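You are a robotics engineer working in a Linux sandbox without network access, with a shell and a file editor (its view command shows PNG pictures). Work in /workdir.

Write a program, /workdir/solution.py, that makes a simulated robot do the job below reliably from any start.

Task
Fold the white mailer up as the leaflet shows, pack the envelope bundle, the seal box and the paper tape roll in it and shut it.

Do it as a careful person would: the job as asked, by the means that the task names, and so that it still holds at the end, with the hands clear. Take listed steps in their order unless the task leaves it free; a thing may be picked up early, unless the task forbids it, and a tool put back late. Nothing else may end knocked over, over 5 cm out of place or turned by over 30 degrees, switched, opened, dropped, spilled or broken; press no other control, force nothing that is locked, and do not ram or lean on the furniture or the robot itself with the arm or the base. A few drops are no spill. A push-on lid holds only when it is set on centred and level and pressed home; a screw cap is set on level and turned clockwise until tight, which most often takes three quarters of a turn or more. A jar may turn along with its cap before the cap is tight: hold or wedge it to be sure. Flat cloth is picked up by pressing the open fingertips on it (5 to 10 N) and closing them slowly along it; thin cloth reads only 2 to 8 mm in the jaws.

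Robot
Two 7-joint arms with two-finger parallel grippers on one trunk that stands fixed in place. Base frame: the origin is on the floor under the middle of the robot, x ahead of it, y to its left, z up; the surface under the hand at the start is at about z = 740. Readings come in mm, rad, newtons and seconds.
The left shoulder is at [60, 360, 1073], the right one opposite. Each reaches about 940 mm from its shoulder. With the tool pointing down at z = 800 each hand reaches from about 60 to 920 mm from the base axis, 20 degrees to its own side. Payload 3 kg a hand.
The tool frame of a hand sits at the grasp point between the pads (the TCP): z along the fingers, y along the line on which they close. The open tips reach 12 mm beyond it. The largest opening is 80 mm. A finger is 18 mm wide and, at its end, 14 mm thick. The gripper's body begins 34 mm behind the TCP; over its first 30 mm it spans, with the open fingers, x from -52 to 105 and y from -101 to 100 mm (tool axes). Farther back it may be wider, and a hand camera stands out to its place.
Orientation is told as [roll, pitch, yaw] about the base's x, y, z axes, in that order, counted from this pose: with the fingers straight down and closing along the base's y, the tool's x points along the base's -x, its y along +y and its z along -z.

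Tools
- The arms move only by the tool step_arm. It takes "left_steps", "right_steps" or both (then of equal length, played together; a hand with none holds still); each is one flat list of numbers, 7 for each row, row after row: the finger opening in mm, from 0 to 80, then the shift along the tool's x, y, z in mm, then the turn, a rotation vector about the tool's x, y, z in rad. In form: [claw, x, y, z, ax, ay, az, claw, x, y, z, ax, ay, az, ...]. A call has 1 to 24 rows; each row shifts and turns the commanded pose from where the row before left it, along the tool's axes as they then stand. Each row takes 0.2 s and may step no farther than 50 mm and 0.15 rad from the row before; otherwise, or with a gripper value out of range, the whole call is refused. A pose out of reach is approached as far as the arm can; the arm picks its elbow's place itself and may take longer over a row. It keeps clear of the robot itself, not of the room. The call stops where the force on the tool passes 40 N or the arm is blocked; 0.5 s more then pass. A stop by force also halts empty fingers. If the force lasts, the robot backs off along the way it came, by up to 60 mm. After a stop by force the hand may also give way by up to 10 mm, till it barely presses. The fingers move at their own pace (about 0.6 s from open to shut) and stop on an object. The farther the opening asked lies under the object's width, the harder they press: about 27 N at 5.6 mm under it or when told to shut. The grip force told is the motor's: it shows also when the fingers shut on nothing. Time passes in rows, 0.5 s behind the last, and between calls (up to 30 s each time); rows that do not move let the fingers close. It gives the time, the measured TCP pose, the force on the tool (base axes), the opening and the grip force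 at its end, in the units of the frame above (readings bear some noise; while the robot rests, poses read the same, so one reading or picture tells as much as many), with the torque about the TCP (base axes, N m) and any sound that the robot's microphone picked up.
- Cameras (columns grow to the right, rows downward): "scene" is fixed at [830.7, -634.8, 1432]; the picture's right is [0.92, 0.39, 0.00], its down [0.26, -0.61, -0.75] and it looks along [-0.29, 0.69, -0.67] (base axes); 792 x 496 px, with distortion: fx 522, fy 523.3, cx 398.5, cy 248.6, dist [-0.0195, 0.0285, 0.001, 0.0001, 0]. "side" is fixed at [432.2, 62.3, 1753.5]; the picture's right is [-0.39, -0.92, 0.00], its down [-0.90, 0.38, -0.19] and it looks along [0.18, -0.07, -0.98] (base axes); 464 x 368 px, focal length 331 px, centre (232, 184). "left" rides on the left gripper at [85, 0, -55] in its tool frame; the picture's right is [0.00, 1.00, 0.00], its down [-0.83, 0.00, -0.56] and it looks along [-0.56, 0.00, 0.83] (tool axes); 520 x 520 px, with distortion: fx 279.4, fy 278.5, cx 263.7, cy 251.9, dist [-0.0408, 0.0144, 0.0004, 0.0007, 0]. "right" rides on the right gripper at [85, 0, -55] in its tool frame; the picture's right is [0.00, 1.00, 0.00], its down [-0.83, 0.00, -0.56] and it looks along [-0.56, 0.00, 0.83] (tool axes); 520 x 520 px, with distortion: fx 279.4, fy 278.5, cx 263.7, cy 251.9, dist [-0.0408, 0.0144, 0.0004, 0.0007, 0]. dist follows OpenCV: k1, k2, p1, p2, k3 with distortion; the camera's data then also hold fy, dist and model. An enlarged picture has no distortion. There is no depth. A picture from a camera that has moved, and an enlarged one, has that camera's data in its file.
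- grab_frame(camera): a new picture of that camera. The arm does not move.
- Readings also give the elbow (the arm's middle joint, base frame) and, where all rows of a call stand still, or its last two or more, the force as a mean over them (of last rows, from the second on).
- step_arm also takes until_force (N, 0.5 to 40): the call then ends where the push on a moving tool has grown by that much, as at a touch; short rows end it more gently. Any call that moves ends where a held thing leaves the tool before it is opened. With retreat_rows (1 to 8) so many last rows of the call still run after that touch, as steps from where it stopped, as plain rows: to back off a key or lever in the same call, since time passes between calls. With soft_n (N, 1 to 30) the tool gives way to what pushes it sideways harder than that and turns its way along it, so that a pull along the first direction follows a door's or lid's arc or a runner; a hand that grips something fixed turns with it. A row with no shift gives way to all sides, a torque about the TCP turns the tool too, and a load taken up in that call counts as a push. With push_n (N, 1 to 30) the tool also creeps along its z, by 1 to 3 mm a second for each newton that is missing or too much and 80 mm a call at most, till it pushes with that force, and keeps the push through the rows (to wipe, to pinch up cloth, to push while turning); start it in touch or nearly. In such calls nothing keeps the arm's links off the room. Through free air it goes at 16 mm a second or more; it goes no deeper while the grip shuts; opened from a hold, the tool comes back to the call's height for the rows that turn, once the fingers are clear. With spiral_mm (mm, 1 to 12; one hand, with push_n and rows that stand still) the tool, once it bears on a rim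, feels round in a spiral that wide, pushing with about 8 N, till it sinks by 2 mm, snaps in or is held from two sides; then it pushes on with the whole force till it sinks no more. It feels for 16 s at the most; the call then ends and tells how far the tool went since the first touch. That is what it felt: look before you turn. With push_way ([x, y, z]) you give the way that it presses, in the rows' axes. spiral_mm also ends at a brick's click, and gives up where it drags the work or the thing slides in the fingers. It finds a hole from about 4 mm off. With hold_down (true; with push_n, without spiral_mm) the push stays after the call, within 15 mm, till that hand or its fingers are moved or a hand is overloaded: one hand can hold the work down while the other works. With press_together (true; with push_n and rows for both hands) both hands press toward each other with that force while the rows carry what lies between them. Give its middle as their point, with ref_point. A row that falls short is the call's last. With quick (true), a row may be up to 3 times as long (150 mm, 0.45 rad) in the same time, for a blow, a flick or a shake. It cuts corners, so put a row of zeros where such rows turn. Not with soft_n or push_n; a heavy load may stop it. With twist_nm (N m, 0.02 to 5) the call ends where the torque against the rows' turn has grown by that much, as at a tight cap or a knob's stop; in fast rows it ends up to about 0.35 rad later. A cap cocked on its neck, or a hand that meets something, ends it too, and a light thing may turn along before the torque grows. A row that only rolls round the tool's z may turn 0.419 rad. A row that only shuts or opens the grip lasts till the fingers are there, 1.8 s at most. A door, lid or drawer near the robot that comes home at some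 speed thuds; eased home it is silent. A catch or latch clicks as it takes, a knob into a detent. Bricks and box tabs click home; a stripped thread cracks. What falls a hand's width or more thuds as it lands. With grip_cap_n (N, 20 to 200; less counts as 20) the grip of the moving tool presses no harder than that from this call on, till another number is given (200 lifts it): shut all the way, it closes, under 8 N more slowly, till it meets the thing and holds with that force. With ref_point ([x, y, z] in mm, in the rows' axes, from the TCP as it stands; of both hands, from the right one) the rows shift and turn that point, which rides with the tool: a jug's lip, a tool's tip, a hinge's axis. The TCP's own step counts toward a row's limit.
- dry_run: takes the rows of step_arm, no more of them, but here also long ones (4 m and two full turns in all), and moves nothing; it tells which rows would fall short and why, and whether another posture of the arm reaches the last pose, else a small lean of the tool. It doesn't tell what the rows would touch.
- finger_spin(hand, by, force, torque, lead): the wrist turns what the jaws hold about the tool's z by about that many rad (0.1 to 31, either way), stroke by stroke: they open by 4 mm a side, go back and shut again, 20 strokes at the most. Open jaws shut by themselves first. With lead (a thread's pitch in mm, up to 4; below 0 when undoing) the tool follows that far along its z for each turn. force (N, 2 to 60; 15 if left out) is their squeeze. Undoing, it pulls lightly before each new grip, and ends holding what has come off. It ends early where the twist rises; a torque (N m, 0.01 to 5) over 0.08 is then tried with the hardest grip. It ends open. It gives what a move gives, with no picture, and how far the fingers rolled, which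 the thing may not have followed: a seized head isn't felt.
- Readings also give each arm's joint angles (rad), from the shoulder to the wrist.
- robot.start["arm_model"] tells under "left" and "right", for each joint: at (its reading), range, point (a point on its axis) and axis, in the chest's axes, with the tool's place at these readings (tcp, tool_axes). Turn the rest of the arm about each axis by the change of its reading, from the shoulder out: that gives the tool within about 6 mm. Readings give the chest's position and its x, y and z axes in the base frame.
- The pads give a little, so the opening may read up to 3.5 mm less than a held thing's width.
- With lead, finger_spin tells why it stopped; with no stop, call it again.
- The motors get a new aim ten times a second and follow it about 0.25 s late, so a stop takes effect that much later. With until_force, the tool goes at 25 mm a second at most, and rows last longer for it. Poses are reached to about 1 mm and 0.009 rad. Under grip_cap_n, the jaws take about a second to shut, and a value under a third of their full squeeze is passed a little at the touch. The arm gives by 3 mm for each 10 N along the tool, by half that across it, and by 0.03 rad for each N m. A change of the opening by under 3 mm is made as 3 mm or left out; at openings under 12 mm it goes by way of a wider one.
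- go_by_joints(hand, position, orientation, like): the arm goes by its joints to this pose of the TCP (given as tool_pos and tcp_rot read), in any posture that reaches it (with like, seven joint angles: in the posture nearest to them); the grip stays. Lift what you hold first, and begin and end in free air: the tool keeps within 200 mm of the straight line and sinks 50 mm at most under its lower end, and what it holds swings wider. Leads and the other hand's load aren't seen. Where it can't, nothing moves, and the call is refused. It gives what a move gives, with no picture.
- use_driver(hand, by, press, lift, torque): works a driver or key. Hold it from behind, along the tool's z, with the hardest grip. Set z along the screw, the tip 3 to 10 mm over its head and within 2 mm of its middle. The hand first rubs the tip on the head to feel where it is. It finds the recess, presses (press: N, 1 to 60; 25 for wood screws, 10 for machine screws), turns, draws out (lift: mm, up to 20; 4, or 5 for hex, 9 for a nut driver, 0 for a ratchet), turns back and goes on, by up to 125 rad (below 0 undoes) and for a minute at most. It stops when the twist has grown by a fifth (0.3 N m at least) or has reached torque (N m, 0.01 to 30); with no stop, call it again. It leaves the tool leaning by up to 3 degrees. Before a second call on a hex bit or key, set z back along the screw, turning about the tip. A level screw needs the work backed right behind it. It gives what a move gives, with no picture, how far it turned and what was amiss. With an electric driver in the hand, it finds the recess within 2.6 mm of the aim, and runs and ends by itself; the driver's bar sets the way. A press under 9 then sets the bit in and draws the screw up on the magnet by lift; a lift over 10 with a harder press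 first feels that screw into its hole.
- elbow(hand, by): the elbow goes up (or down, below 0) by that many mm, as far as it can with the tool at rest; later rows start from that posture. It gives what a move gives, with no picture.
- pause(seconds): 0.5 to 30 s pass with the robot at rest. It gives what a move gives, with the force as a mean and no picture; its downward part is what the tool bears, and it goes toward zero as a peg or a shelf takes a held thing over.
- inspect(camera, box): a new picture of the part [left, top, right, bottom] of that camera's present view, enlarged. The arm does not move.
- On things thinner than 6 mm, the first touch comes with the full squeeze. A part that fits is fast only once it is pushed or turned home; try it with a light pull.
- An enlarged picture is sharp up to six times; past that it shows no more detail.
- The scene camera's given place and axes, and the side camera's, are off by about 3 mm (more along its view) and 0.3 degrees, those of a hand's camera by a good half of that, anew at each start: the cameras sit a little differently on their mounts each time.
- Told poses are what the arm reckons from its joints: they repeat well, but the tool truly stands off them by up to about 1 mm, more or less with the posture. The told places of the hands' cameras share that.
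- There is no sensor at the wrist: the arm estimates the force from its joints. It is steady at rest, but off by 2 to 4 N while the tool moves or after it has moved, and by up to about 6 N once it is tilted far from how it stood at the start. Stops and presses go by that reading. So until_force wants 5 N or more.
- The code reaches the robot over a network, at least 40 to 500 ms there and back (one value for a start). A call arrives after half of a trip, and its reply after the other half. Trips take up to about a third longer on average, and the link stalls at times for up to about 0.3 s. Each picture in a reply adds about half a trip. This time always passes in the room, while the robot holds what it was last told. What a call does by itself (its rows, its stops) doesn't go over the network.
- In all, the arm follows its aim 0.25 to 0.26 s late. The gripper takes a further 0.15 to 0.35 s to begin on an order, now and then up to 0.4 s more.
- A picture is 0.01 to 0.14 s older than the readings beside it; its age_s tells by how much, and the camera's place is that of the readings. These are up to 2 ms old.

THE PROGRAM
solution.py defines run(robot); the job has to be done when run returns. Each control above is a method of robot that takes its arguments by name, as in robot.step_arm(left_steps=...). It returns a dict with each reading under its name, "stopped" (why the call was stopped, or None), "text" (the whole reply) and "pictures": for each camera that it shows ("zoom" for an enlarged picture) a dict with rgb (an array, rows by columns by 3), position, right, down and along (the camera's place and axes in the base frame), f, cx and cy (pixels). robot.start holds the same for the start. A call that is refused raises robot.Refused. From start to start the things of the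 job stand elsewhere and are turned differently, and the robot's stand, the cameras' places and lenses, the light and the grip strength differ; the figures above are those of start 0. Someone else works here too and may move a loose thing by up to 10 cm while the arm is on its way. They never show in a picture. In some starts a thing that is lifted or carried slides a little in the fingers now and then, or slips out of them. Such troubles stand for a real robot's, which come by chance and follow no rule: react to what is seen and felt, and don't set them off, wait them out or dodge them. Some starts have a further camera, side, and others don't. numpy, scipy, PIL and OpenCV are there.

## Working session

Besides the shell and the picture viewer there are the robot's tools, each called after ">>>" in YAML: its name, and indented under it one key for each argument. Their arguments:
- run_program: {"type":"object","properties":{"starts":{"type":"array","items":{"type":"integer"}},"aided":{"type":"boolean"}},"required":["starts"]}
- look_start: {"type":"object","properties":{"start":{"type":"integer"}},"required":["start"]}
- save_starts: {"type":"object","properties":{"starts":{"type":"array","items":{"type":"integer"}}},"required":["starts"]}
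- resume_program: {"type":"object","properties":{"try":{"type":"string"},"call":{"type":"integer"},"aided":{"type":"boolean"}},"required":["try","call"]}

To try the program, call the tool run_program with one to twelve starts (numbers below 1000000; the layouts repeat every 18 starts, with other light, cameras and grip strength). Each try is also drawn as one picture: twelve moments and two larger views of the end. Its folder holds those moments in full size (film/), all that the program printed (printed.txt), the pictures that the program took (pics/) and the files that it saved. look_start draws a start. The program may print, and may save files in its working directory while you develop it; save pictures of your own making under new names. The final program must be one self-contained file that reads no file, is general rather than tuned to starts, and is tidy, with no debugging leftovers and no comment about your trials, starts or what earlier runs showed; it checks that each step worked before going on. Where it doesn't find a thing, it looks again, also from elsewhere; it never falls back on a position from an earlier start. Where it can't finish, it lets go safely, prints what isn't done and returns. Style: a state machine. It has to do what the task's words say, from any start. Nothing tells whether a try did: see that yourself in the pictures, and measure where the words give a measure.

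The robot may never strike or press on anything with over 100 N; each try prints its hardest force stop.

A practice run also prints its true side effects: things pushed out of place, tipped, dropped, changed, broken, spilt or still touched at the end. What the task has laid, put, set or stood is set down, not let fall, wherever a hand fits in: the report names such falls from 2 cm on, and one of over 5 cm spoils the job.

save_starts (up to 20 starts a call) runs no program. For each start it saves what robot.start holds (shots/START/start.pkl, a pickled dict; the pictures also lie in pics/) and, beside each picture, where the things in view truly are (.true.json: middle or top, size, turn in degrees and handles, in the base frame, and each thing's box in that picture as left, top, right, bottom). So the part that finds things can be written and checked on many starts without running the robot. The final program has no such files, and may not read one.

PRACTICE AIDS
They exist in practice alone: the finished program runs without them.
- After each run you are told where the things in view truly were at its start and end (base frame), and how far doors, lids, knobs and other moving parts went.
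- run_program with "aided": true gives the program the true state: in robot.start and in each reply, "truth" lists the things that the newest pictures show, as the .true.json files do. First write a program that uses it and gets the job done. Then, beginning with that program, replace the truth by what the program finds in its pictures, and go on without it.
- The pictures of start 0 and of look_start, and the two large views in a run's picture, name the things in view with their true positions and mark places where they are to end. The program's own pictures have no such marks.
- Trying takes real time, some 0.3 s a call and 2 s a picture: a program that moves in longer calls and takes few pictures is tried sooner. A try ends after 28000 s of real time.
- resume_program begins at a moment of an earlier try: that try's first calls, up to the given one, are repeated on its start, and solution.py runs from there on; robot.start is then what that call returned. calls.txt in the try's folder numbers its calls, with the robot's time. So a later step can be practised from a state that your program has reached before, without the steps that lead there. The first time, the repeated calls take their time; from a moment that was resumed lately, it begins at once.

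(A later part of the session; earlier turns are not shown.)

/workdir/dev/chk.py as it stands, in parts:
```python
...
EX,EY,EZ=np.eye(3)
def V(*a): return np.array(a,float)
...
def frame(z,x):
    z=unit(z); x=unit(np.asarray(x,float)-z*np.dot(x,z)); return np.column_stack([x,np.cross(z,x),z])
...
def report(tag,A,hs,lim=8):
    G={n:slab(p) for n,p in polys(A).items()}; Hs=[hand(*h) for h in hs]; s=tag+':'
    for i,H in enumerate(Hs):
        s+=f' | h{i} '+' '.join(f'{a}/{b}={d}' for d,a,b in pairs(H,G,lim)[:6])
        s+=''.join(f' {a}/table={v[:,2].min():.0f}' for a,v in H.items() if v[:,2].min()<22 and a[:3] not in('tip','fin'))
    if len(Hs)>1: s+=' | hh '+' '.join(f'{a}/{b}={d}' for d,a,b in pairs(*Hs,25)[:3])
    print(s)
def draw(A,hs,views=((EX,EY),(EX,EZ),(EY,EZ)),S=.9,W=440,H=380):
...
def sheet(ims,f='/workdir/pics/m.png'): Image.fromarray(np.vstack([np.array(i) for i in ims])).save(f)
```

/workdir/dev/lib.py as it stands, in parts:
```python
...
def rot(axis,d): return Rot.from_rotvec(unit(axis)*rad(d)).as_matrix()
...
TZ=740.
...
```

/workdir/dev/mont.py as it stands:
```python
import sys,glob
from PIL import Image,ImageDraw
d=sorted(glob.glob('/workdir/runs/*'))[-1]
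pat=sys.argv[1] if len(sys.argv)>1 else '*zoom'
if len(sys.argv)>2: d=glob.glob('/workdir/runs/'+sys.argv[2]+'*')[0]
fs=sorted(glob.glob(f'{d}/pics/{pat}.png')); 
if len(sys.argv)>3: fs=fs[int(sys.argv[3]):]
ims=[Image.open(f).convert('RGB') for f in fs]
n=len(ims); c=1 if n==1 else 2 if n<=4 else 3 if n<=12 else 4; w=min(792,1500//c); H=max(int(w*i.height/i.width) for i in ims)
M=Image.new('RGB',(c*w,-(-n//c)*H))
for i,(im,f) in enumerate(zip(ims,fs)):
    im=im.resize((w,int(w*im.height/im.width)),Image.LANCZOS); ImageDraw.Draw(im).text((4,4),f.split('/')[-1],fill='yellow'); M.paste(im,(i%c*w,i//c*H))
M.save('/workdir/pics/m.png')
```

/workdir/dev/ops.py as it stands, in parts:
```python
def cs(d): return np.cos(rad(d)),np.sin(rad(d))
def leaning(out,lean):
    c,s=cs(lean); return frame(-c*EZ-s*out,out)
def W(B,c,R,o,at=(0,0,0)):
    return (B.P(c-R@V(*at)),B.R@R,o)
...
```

>>> resume_program:
  try: "022_start5"
  call: 36
  aided: true

```text
start 5: the program ran to its end; ended at 125 s after 23 calls; force stops 0; side effects: post box front is still touched; picture: runs/024_start5/film.png
truly, at the start (base frame, mm): white mailer middle [645.0, -19.0, 741.0], turned -175.0 degrees; envelope bundle middle [509.0, 253.0, 748.0], turned 90.0 degrees; white mailer inside top [645.0, -23.0, 743.0], turned -175.0 degrees; seal box middle [735.0, 184.0, 748.0], turned -41.0 degrees; paper tape roll middle [490.0, -314.0, 748.0], turned -21.0 degrees; white mailer right lid wing middle [566.0, -192.0, 741.0], turned to 0.0 degrees (shut 90.0, open 0.0); white mailer front wall middle [637.0, 63.0, 741.0], turned to 0.0 degrees (shut 90.0, open 0.0); white mailer right back ear middle [551.0, -110.0, 741.0], turned to 0.0 degrees (shut 90.0, open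 0.0); white mailer left front ear middle [739.0, 72.0, 741.0], turned to -0.0 degrees (shut 90.0, open 0.0); white mailer right front ear middle [535.0, 52.0, 741.0], turned to -0.0 degrees (shut 90.0, open 0.0); white mailer right inner wall middle [462.0, -37.0, 741.0], turned to -0.0 degrees (shut 90.0, open 0.0); white mailer right wall top middle [496.0, -33.0, 741.0], turned to -0.0 degrees (shut 90.0, open 0.0); white mailer lid middle [661.0, -183.0, 741.0], turned to -0.0 degrees (shut 90.0, open 0.0); white mailer tuck flap middle [668.0, -260.0, 741.0], turned to -0.0 degrees (shut 90.0, open 0.0); gusset envelope left flap middle [600.0, -380.0, 741.0], turned to -0.0 degrees (shut 90.0, open 0.0); white mailer right outer wall middle [531.0, -30.0, 741.0], turned to -0.0 degrees (shut 90.0, open 0.0)
truly, at the end (base frame, mm): white mailer middle [601.0, -20.0, 742.0], turned -90.0 degrees; envelope bundle middle [509.0, 253.0, 748.0], turned 90.0 degrees; white mailer inside top [605.0, -20.0, 743.0], turned -90.0 degrees; seal box middle [706.0, 214.0, 748.0], turned -84.0 degrees; paper tape roll middle [490.0, -314.0, 748.0], turned -21.0 degrees; white mailer front wall middle [549.0, -20.0, 773.0], turned to 89.4 degrees (shut 90.0, open 0.0); white mailer left front ear middle [545.0, 82.0, 772.0], turned to -9.1 degrees (shut 90.0, open 0.0); white mailer left outer wall middle [600.0, 95.0, 742.0], turned to 0.1 degrees (shut 90.0, open 0.0); white mailer back wall middle [660.0, -20.0, 772.0], turned to 76.8 degrees (shut 90.0, open 0.0); white mailer left wall top middle [600.0, 130.0, 742.0], turned to -0.0 degrees (shut 90.0, open 0.0); white mailer left back ear middle [659.0, 83.0, 771.0], turned to -0.9 degrees (shut 90.0, open 0.0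); white mailer right front ear middle [546.0, -122.0, 772.0], turned to -9.1 degrees (shut 90.0, open 0.0); white mailer left inner wall middle [600.0, 164.0, 742.0], turned to -0.0 degrees (shut 90.0, open 0.0); white mailer lid middle [693.0, -19.0, 845.0], turned to -18.3 degrees (shut 90.0, open 0.0); white mailer left lid wing middle [693.0, 76.0, 845.0], turned to -0.0 degrees (shut 90.0, open 0.0); white mailer right outer wall middle [601.0, -135.0, 742.0], turned to 0.3 degrees (shut 90.0, open 0.0)
truly, parts that move: white mailer right lid wing turns from 90 (shut) to 0 (open) degrees: 0 at the start, 0 to 0.1 on the way, 0.1 at the end; white mailer front wall turns from 90 (shut) to 0 (open) degrees: 0 at the start, 0 to 90.3 on the way, 89.4 at the end; white mailer right back ear turns from 90 (shut) to 0 (open) degrees: 0 at the start, -13.2 to 0.2 on the way, -12.5 at the end; white mailer left front ear turns from 90 (shut) to 0 (open) degrees: -0 at the start, -9.1 to -0 on the way, -9.1 at the end; white mailer right front ear turns from 90 (shut) to 0 (open) degrees: -0 at the start, -9.1 to -0 on the way, -9.1 at the end; white mailer right inner wall turns from 90 (shut) to 0 (open) degrees: -0 at the start, -0 to 0.6 on the way, 0.2 at the end; white mailer right wall top turns from 90 (shut) to 0 (open) degrees: -0 at the start, -0.5 to -0 on the way, -0.3 at the end; white mailer lid turns from 90 (shut) to 0 (open) degrees: -0 at the start, -39.3 to 20.6 on the way, -18.3 at the end
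```

```bash
cd /workdir; dev/L; python3 dev/mont.py '*zoom' 024 -3; tail -1 runs/024*/calls.txt
```

```text
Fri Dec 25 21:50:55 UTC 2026
/workdir/runs/024_start5
   T: ([649.0, -23.0, 742.0], -174.0, 0) {'bw': 76.6, 'fw': 85.8, 'l': 20.6, 'rfe': -9.1, 'riw': 0.6, 'tf': 4.7}
[5] t89.7 92 l p[474.6 -42.  757.2] err[ 0.1 -0.1  0. ] rerr[0. 0. 0.] F[-5.6 -1.  16.9] o70.0
[5] t89.7 92 r p[627.  -91.1 796.9] err[ 1.  -0.3  0.1] rerr[ 0.1 -0.1 -0.1] F[ 0.3 -3.5 -0.7] o6.3
   T: ([649.0, -23.0, 742.0], -174.0, 0) {'bw': 91.4, 'fw': 85.8, 'l': 9.2, 'rfe': -9.1}
[6] t93.1 over l p[475.  -41.9 757.2] err[0.5 0.  0. ] rerr[-0.  -0.1  0.3] F[-3.7 -1.4 17.7] o70.0
[6] t93.1 over r p[623.3 -52.  778.7] err[ 1.8 -3.9  5.4] rerr[ 0.3 -0.3 -0. ] F[ -3.7 -12.1  12.4] o6.1
   T: ([649.0, -22.0, 741.0], -174.0, 0) {'bw': 140.5, 'fw': 85.8, 'lbe': -5.7, 'l': 9.1, 'rbe': -5.7, 'rfe': -9.1}
[7] t94.1 rel l p[473.6 -41.4 789.1] err[0. 0. 0.] rerr[0. 0. 0.] F[-4.7 -1.8  0.4] o69.9
[7] t94.1 rel r p[623.6 -49.4 778.4] err[ 2.1 -1.3  5.1] rerr[ 0.4 -0.2 -0. ] F[-1.2 -6.3 10.8] o6.1
   T: ([649.0, -20.0, 741.0], -174.0, 0) {'bw': 141.8, 'fw': 85.6, 'lbe': -10.5, 'l': 9.0, 'rbe': -10.5, 'rfe': -9.1}
[9] t99.7 pre l p[630.7 159.7 833.7] err[0.9 0.3 0. ] rerr[-0.2  0.2 -0.1] F[-1.1 -2.6 -0.3] o29.8
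[9] t99.7 pre r p[623.6 -49.  777.9] err[ 2.1 -0.9  4.6] rerr[ 0.2 -0.2 -0.1] F[-2.3 -4.7 11. ] o6.3
   T: ([649.0, -20.0, 741.0], -174.0, 0) {'bw': 142.5, 'fw': 85.6, 'lbe': -13.2, 'l': 9.0, 'rbe': -13.2, 'rfe': -9.1, 'tf': 1.3}
[10] t103.3 lifted l p[645.1  20.1 918. ] err[ 0.6  0.5 -0.2] rerr[0.1 0.3 0.3] F[ 0.3  0.9 -1. ] o29.8
[10] t103.3 lifted r p[623.8 -49.5 778.4] err[ 2.3 -1.4  5.1] rerr[ 0.3 -0.2 -0.1] F[-2.7 -5.9 12.3] o6.3
   T: ([649.0, -20.0, 741.0], -174.0, 0) {'bw': 141.5, 'fw': 85.6, 'lbe': -11.4, 'l': -39.3, 'rbe': -11.4, 'rfe': -9.1, 'tf': -3.3}
   T: ([649.0, -20.0, 741.0], -174.0, 0) {'bw': 141.5, 'fw': 85.6, 'lbe': -11.4, 'l': -39.2, 'rbe': -11.4, 'rfe': -9.1, 'tf': -3.3}
   T: ([649.0, -20.0, 741.0], -174.0, 0) {'bw': 142.3, 'fw': 85.6, 'lbe': -12.5, 'l': -18.8, 'rbe': -12.5, 'rfe': -9.1, 'tf': -1.4}
   T: ([648.0, -11.0, 741.0], -175.0, 0) {'bw': 80.5, 'fw': 85.4, 'lfe': -9.1, 'l': -18.2, 'rfe': -9.1, 'tf': -1.3}
   T: ([648.0, -11.0, 741.0], -175.0, 0) {'bw': 80.5, 'fw': 85.4, 'lfe': -9.1, 'l': -18.2, 'rfe': -9.1, 'tf': -1.3}
[17] t117.8 above l p[689.4  44.6 830.6] err[ 1.1  0.4 -0.5] rerr[-0.2  0.2  0.1] F[-2.3 -1.2  1. ] o29.8
[17] t117.8 above r p[ 648.  -296.1  900. ] err[ 0.5 -0.6  0.2] rerr[ 0.1  0.  -0.3] F[-0.9 -1.3 -0.3] o6.3
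[20] t121.3 pinched l p[689.1  44.6 783.1] err[ 0.8  0.4 -0. ] rerr[0.2 0.  0.2] F[-1.3 -1.7  0.4] o2.5
[20] t121.3 pinched r p[ 648.2 -296.1  899.8] err[ 0.7 -0.6  0. ] rerr[ 0.1  0.  -0.3] F[-0.9 -1.2 -0.6] o6.3
   T: ([648.0, -11.0, 742.0], -175.0, 0) {'bw': 78.2, 'fw': 90.2, 'lbe': -0.9, 'lfe': -9.1, 'l': -18.3, 'rfe': -9.1, 'tf': -1.3}
   T: ([648.0, -11.0, 742.0], -175.0, 0) {'bw': 78.1, 'fw': 90.2, 'lbe': -0.9, 'lfe': -9.1, 'l': -18.3, 'rfe': -9.1, 'tf': -1.3}
[22] t125.1 turned l p[548.9  25.5 783.3] err[0.4 0.5 0.1] rerr[ 0.  -0.2  0.2] F[-1.7 -1.1  0.6] o2.5
[22] t125.1 turned r p[ 648.2 -296.1  899.8] err[ 0.7 -0.6  0. ] rerr[ 0.1  0.  -0.3] F[-0.9 -2.  -0.1] o6.3
   T: ([601.0, -20.0, 742.0], -90.0, 0) {'bw': 76.8, 'fw': 89.4, 'lbe': -0.9, 'lfe': -9.1, 'l': -18.3, 'rfe': -9.1}
   T: ([601.0, -20.0, 742.0], -90.0, 0) {'bw': 76.8, 'fw': 89.4, 'lbe': -0.9, 'lfe': -9.1, 'l': -18.3, 'rfe': -9.1}
59 125.2 s inspect
```

View /workdir/pics/m.png

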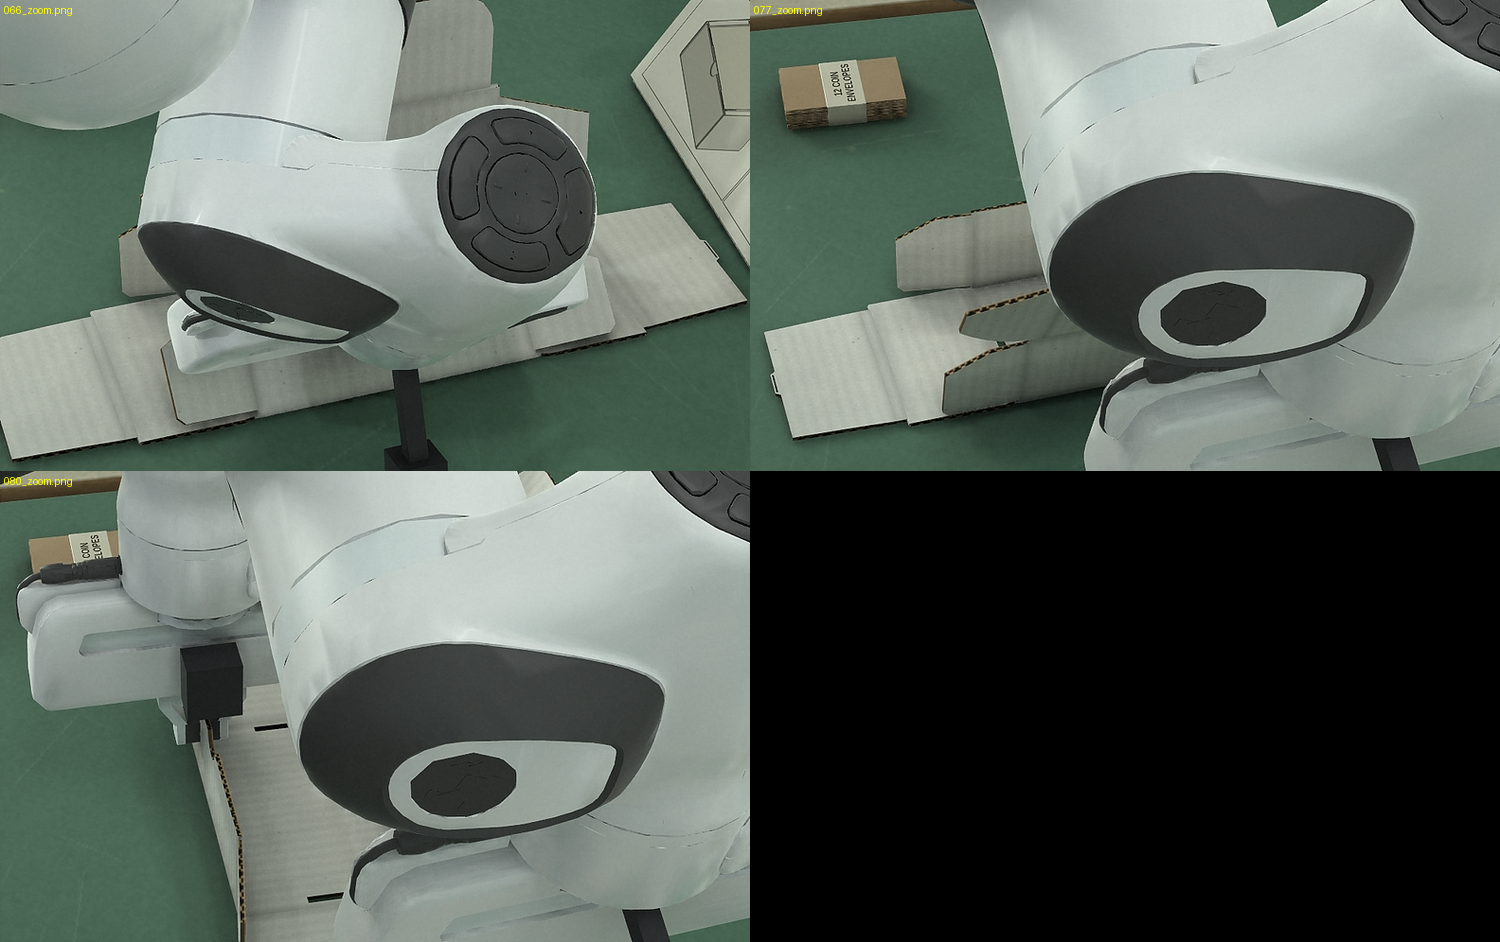

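```bash
cd /workdir; cat >> dev/ops.py <<'E'
def pinch_pose(B,u,s,lean,o,z=42,wall=90):
    R=rot(EX,90-wall)@leaning(s*EX,lean)
    return W(B,V(u,-51.5,1.15)+rot(EX,90-wall)@V(0,0,z),R,o)
def ear_pose(B,s,w,a,lean=65,z=42,wall=88,gap=0):
    c,sn=cs(a); d=V(s*c,-w*sn,0); n=V(s*sn,w*c,0); H=V(s*79.9,w*(51.5+z*cs(wall)[0]),z)
    R=frame(-cs(lean)[0]*EZ-cs(lean)[1]*s*EX,EZ)
    rho=np.interp(a,(40,90,90.01,160),(36,52,25,28))
    P=H+rho*d+(1.15+gap)*n+V(0,w*13.5*(1 if a<=90 else -1),0)
    return W(B,P,R,0,(9,0,11.5))
E
cat > dev/c2.py <<'E'
from chk import *
rad=np.radians; deg=np.degrees; TZ=0
class B:
    R=np.eye(3)
    P=staticmethod(lambda p:p)
exec(open('/workdir/dev/ops.py').read())
ims=[]
Hh=pinch_pose(B,-50,-1,15,2.3)
for w,n in ((1,'rbe'),(-1,'rfe')):
  for a in (-25,0,20,40,60,90,120,160):
    K=ear_pose(B,1,w,a); A={'fw':90,'bw':88,'l':-10,n:a}
    if w<0: A['rbe']=90
    report(f'{n} {a}',A,[K,Hh],10)
    if a in(20,160) and w>0: ims.append(draw(A,[K,Hh]))
sheet(ims)
E
cd dev; python3 c2.py | cut -c1-330
```

```text
rbe -25: | h0 tip-/rbe=0.0 fin-/rbe=7.4 cam/rlw=8.4 tip+/rbe=8.7 box/table=11 | h1 fin+/fw=0.0 fin-/fw=0.0 tip+/fw=0.0 tip-/fw=0.0 body/llw=4.5 body/l=4.8 | hh 
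rbe 0: | h0 tip-/rbe=0.0 fin-/rbe=7.1 box/table=11 | h1 fin+/fw=0.0 fin-/fw=0.0 tip+/fw=0.0 tip-/fw=0.0 body/llw=4.5 body/l=4.8 | hh 
rbe 20: | h0 tip-/rbe=0.0 fin-/rbe=8.3 box/riw=9.1 box/table=11 | h1 fin+/fw=0.0 fin-/fw=0.0 tip+/fw=0.0 tip-/fw=0.0 body/llw=4.5 body/l=4.8 | hh 
rbe 40: | h0 tip-/rbe=0.0 cam/rlw=5.2 box/riw=9.1 box/table=11 | h1 fin+/fw=0.0 fin-/fw=0.0 tip+/fw=0.0 tip-/fw=0.0 body/llw=4.5 body/l=4.8 | hh 
rbe 60: | h0 tip-/rbe=0.0 tip+/rbe=6.8 box/riw=9.1 box/table=11 | h1 fin+/fw=0.0 fin-/fw=0.0 tip+/fw=0.0 tip-/fw=0.0 body/llw=4.5 body/l=4.8 | hh 
rbe 90: | h0 tip+/rbe=0.0 tip-/rbe=0.0 body/rfe=3.0 box/riw=9.1 box/table=11 | h1 fin+/fw=0.0 fin-/fw=0.0 tip+/fw=0.0 tip-/fw=0.0 body/llw=4.5 body/l=4.8 | hh 
rbe 120: | h0 body/rfe=0.0 tip+/rbe=0.0 body/rlw=6.3 tip-/rbe=6.7 box/row=9.1 box/rwt=9.1 box/table=11 | h1 fin+/fw=0.0 fin-/fw=0.0 tip+/fw=0.0 tip-/fw=0.0 body/llw=4.5 body/l=4.8 | hh 
rbe 160: | h0 body/rfe=0.0 body/rlw=0.0 tip+/rbe=0.0 fin+/bw=2.2 fin+/rbe=2.4 tip+/bw=8.9 box/table=11 | h1 fin+/fw=0.0 fin-/fw=0.0 tip+/fw=0.0 tip-/fw=0.0 body/llw=4.5 body/l=4.8 | hh 
rfe -25: | h0 tip+/rfe=0.0 fin+/rfe=7.1 box/table=11 | h1 fin+/fw=0.0 fin-/fw=0.0 tip+/fw=0.0 tip-/fw=0.0 body/llw=4.5 body/l=4.8 | hh 
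rfe 0: | h0 tip+/rfe=1.5 fin+/rfe=7.2 box/table=11 | h1 fin+/fw=0.0 fin-/fw=0.0 tip+/fw=0.0 tip-/fw=0.0 body/llw=4.5 body/l=4.8 | hh 
rfe 20: | h0 tip+/rfe=1.4 box/riw=9.1 fin+/rfe=9.3 box/table=11 | h1 fin+/fw=0.0 fin-/fw=0.0 tip+/fw=0.0 tip-/fw=0.0 body/llw=4.5 body/l=4.8 | hh 
rfe 40: | h0 tip+/rfe=1.1 box/riw=9.1 box/table=11 | h1 fin+/fw=0.0 fin-/fw=0.0 tip+/fw=0.0 tip-/fw=0.0 body/llw=4.5 body/l=4.8 | hh 
rfe 60: | h0 tip+/rfe=0.7 tip-/rfe=7.5 box/riw=9.1 box/table=11 | h1 fin+/fw=0.0 fin-/fw=0.0 tip+/fw=0.0 tip-/fw=0.0 body/llw=4.5 body/l=4.8 | hh 
rfe 90: | h0 tip+/rfe=0.0 tip-/rfe=0.0 tip+/rbe=6.8 box/riw=9.1 box/table=11 | h1 fin+/fw=0.0 fin-/fw=0.0 tip+/fw=0.0 tip-/fw=0.0 body/llw=4.5 body/l=4.8 | hh 
rfe 120: | h0 tip-/rfe=0.0 tip+/rfe=6.0 body/rlw=6.3 tip+/rbe=8.0 box/row=9.1 box/rwt=9.1 box/table=11 | h1 fin+/fw=0.0 fin-/fw=0.0 tip+/fw=0.0 tip-/fw=0.0 body/llw=4.5 body/l=4.8 | hh 
rfe 160: | h0 body/rlw=0.0 tip-/rfe=0.0 fin-/fw=0.7 fin-/rfe=0.9 tip-/fw=8.0 box/row=9.1 box/table=11 | h1 fin+/fw=0.0 fin-/fw=0.0 tip+/fw=0.0 tip-/fw=0.0 body/llw=4.5 body/l=4.8 | hh 
```

View /workdir/pics/m.png

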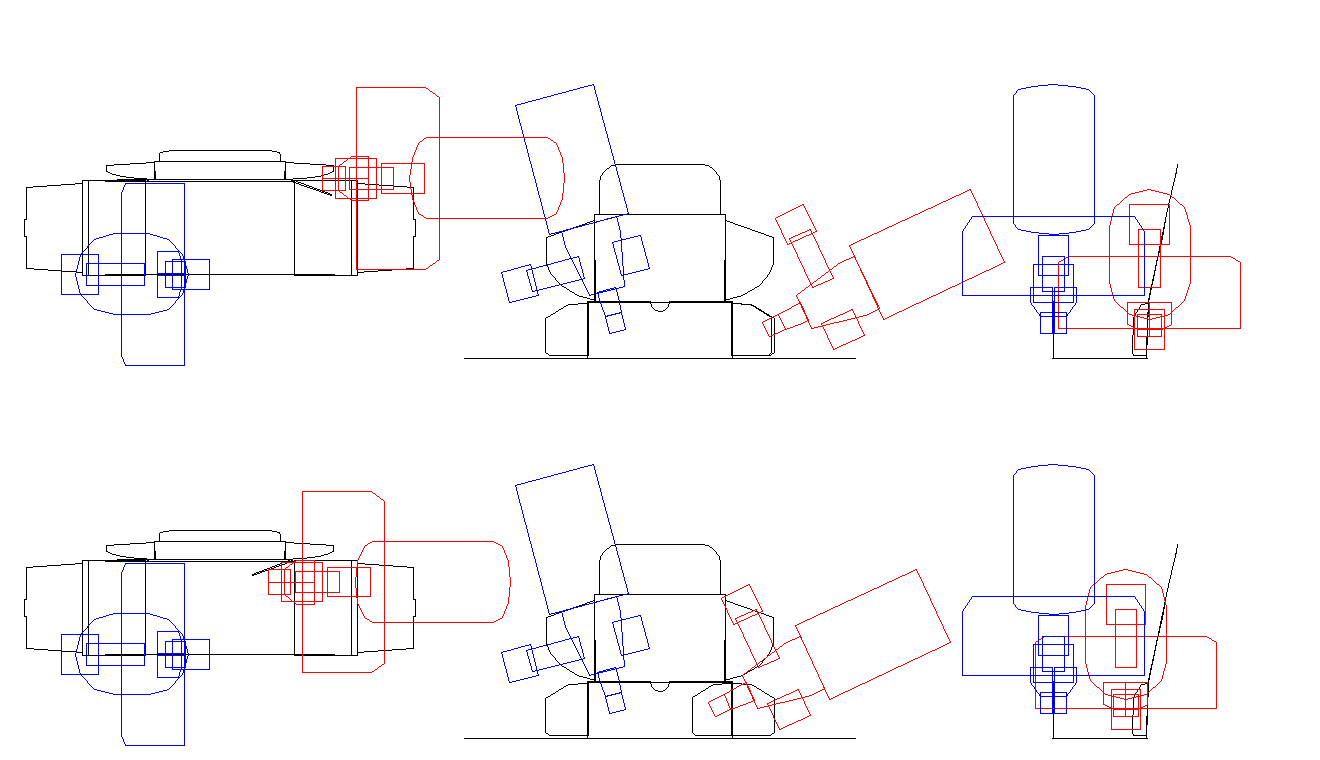

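```bash
cd /workdir; python3 - <<'E'
s=open('dev/ops.py').read()
s=s[:s.index('def ear_pose')]
s+='''def ear_pose(B,s,w,a,wall=88,rho=None,gap=0,up=0):
    c,sn=cs(a); d=V(s*c,-w*sn,0); n=V(s*sn,w*c,0); H=V(s*79.9,w*(51.5+50*cs(wall)[0]),0)
    lean=np.interp(a,(15,80),(42,24)) if w>0 else 0
    R=leaning(-EY,lean); r=rho or np.interp(a,(10,90),(33,42))
    z=np.interp(a,(15,80),(51,46)); first=(9*w,s*53.5,-4)
    if a<=90: return W(B,H+r*d+(1.15+gap)*n+(z+up)*EZ,R,80,first)
    second=(-9*w,s*53.5,11.5); e=R@(V(*second)-first)
    r=np.interp(a,(90,160),(42-w*e[1],25))
    return W(B,H+r*d+(1.15+gap)*n+(z+e[2]+up)*EZ,R,80,second)
'''
open('dev/ops.py','w').write(s)
E
cat > dev/c2.py <<'E'
from chk import *
rad=np.radians; deg=np.degrees; TZ=0
class B:
    R=np.eye(3)
    P=staticmethod(lambda p:p)
exec(open('/workdir/dev/ops.py').read())
ims=[]
Hh=pinch_pose(B,-55,-1,18,2.3)
for w,n in ((-1,'rfe'),(1,'rbe')):
  for a in (-25,0,20,40,60,90,95,120,145,160):
    K=ear_pose(B,1,w,a); A={'fw':90,'bw':88,'l':-12,n:a}
    if w>0: A['rfe']=90
    report(f'{n} {a} {K[0].round()}',A,[K,Hh],10)
    if a in(0,160) and w>0: ims.append(draw(A,[K,Hh]))
sheet(ims)
E
cd dev; python3 c2.py | sed 's/| h1.*| hh/| hh/' | cut -c1-330
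```

```text
rfe -25 [163. -77.  47.]: | h0 tip+/rfe=0.0 fin+/rfe=1.3 | hh 
rfe 0 [166. -63.  47.]: | h0 fin+/rfe=1.7 tip+/rfe=1.7 | hh 
rfe 20 [166. -52.  47.]: | h0 fin+/rfe=1.3 tip+/rfe=1.6 | hh 
rfe 40 [162. -40.  45.]: | h0 fin+/rfe=0.6 tip+/rfe=1.3 | hh 
rfe 60 [154. -29.  44.]: | h0 fin+/rfe=0.0 tip+/rfe=0.9 | hh 
rfe 90 [135. -20.  42.]: | h0 fin+/rfe=0.0 tip+/rfe=0.0 | hh 
rfe 95 [132. -20.  42.]: | h0 fin+/rfe=0.0 tip+/rfe=0.0 | hh 
rfe 120 [122. -23.  42.]: | h0 fin+/rfe=0.0 tip+/rfe=0.0 | hh 
rfe 145 [114. -29.  42.]: | h0 fin+/rfe=0.0 tip+/rfe=0.0 | hh 
rfe 160 [110. -35.  42.]: | h0 fin+/rfe=0.0 tip+/rfe=0.0 fin+/fw=5.3 tip+/fw=6.7 | hh 
rbe -25 [163.  78.  54.]: | h0 body/l=0.0 body/rlw=0.0 fin+/rbe=0.0 fin+/rlw=0.0 tip+/rbe=0.0 cam/table=19 | hh 
rbe 0 [166.  64.  54.]: | h0 fin+/rbe=0.0 tip+/rbe=0.0 fin+/rlw=0.1 body/l=4.5 body/rlw=4.5 cam/table=19 | hh 
rbe 20 [166.  52.  53.]: | h0 fin+/rbe=0.0 tip+/rbe=0.0 fin+/rlw=9.7 cam/table=21 | hh 
rbe 40 [162.  40.  51.]: | h0 fin+/rbe=0.0 tip+/rbe=0.0 | hh 
rbe 60 [154.  30.  48.]: | h0 fin+/rbe=0.0 tip+/rbe=0.0 | hh 
rbe 90 [135.  21.  46.]: | h0 fin+/rbe=0.0 tip+/rbe=0.0 | hh 
rbe 95 [133.  21.  46.]: | h0 fin+/rbe=0.0 tip+/rbe=0.0 | hh 
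rbe 120 [124.  21.  46.]: | h0 tip+/rbe=0.0 fin+/rbe=3.2 | hh 
rbe 145 [115.  26.  46.]: | h0 tip+/rbe=0.0 fin+/rbe=6.3 box/rlw=9.5 | hh 
rbe 160 [110.  31.  46.]: | h0 tip+/rbe=0.0 box/rlw=4.7 fin+/rbe=7.4 tip+/bw=8.1 cam/fw=9.5 cam/rfe=9.8 | hh 
```

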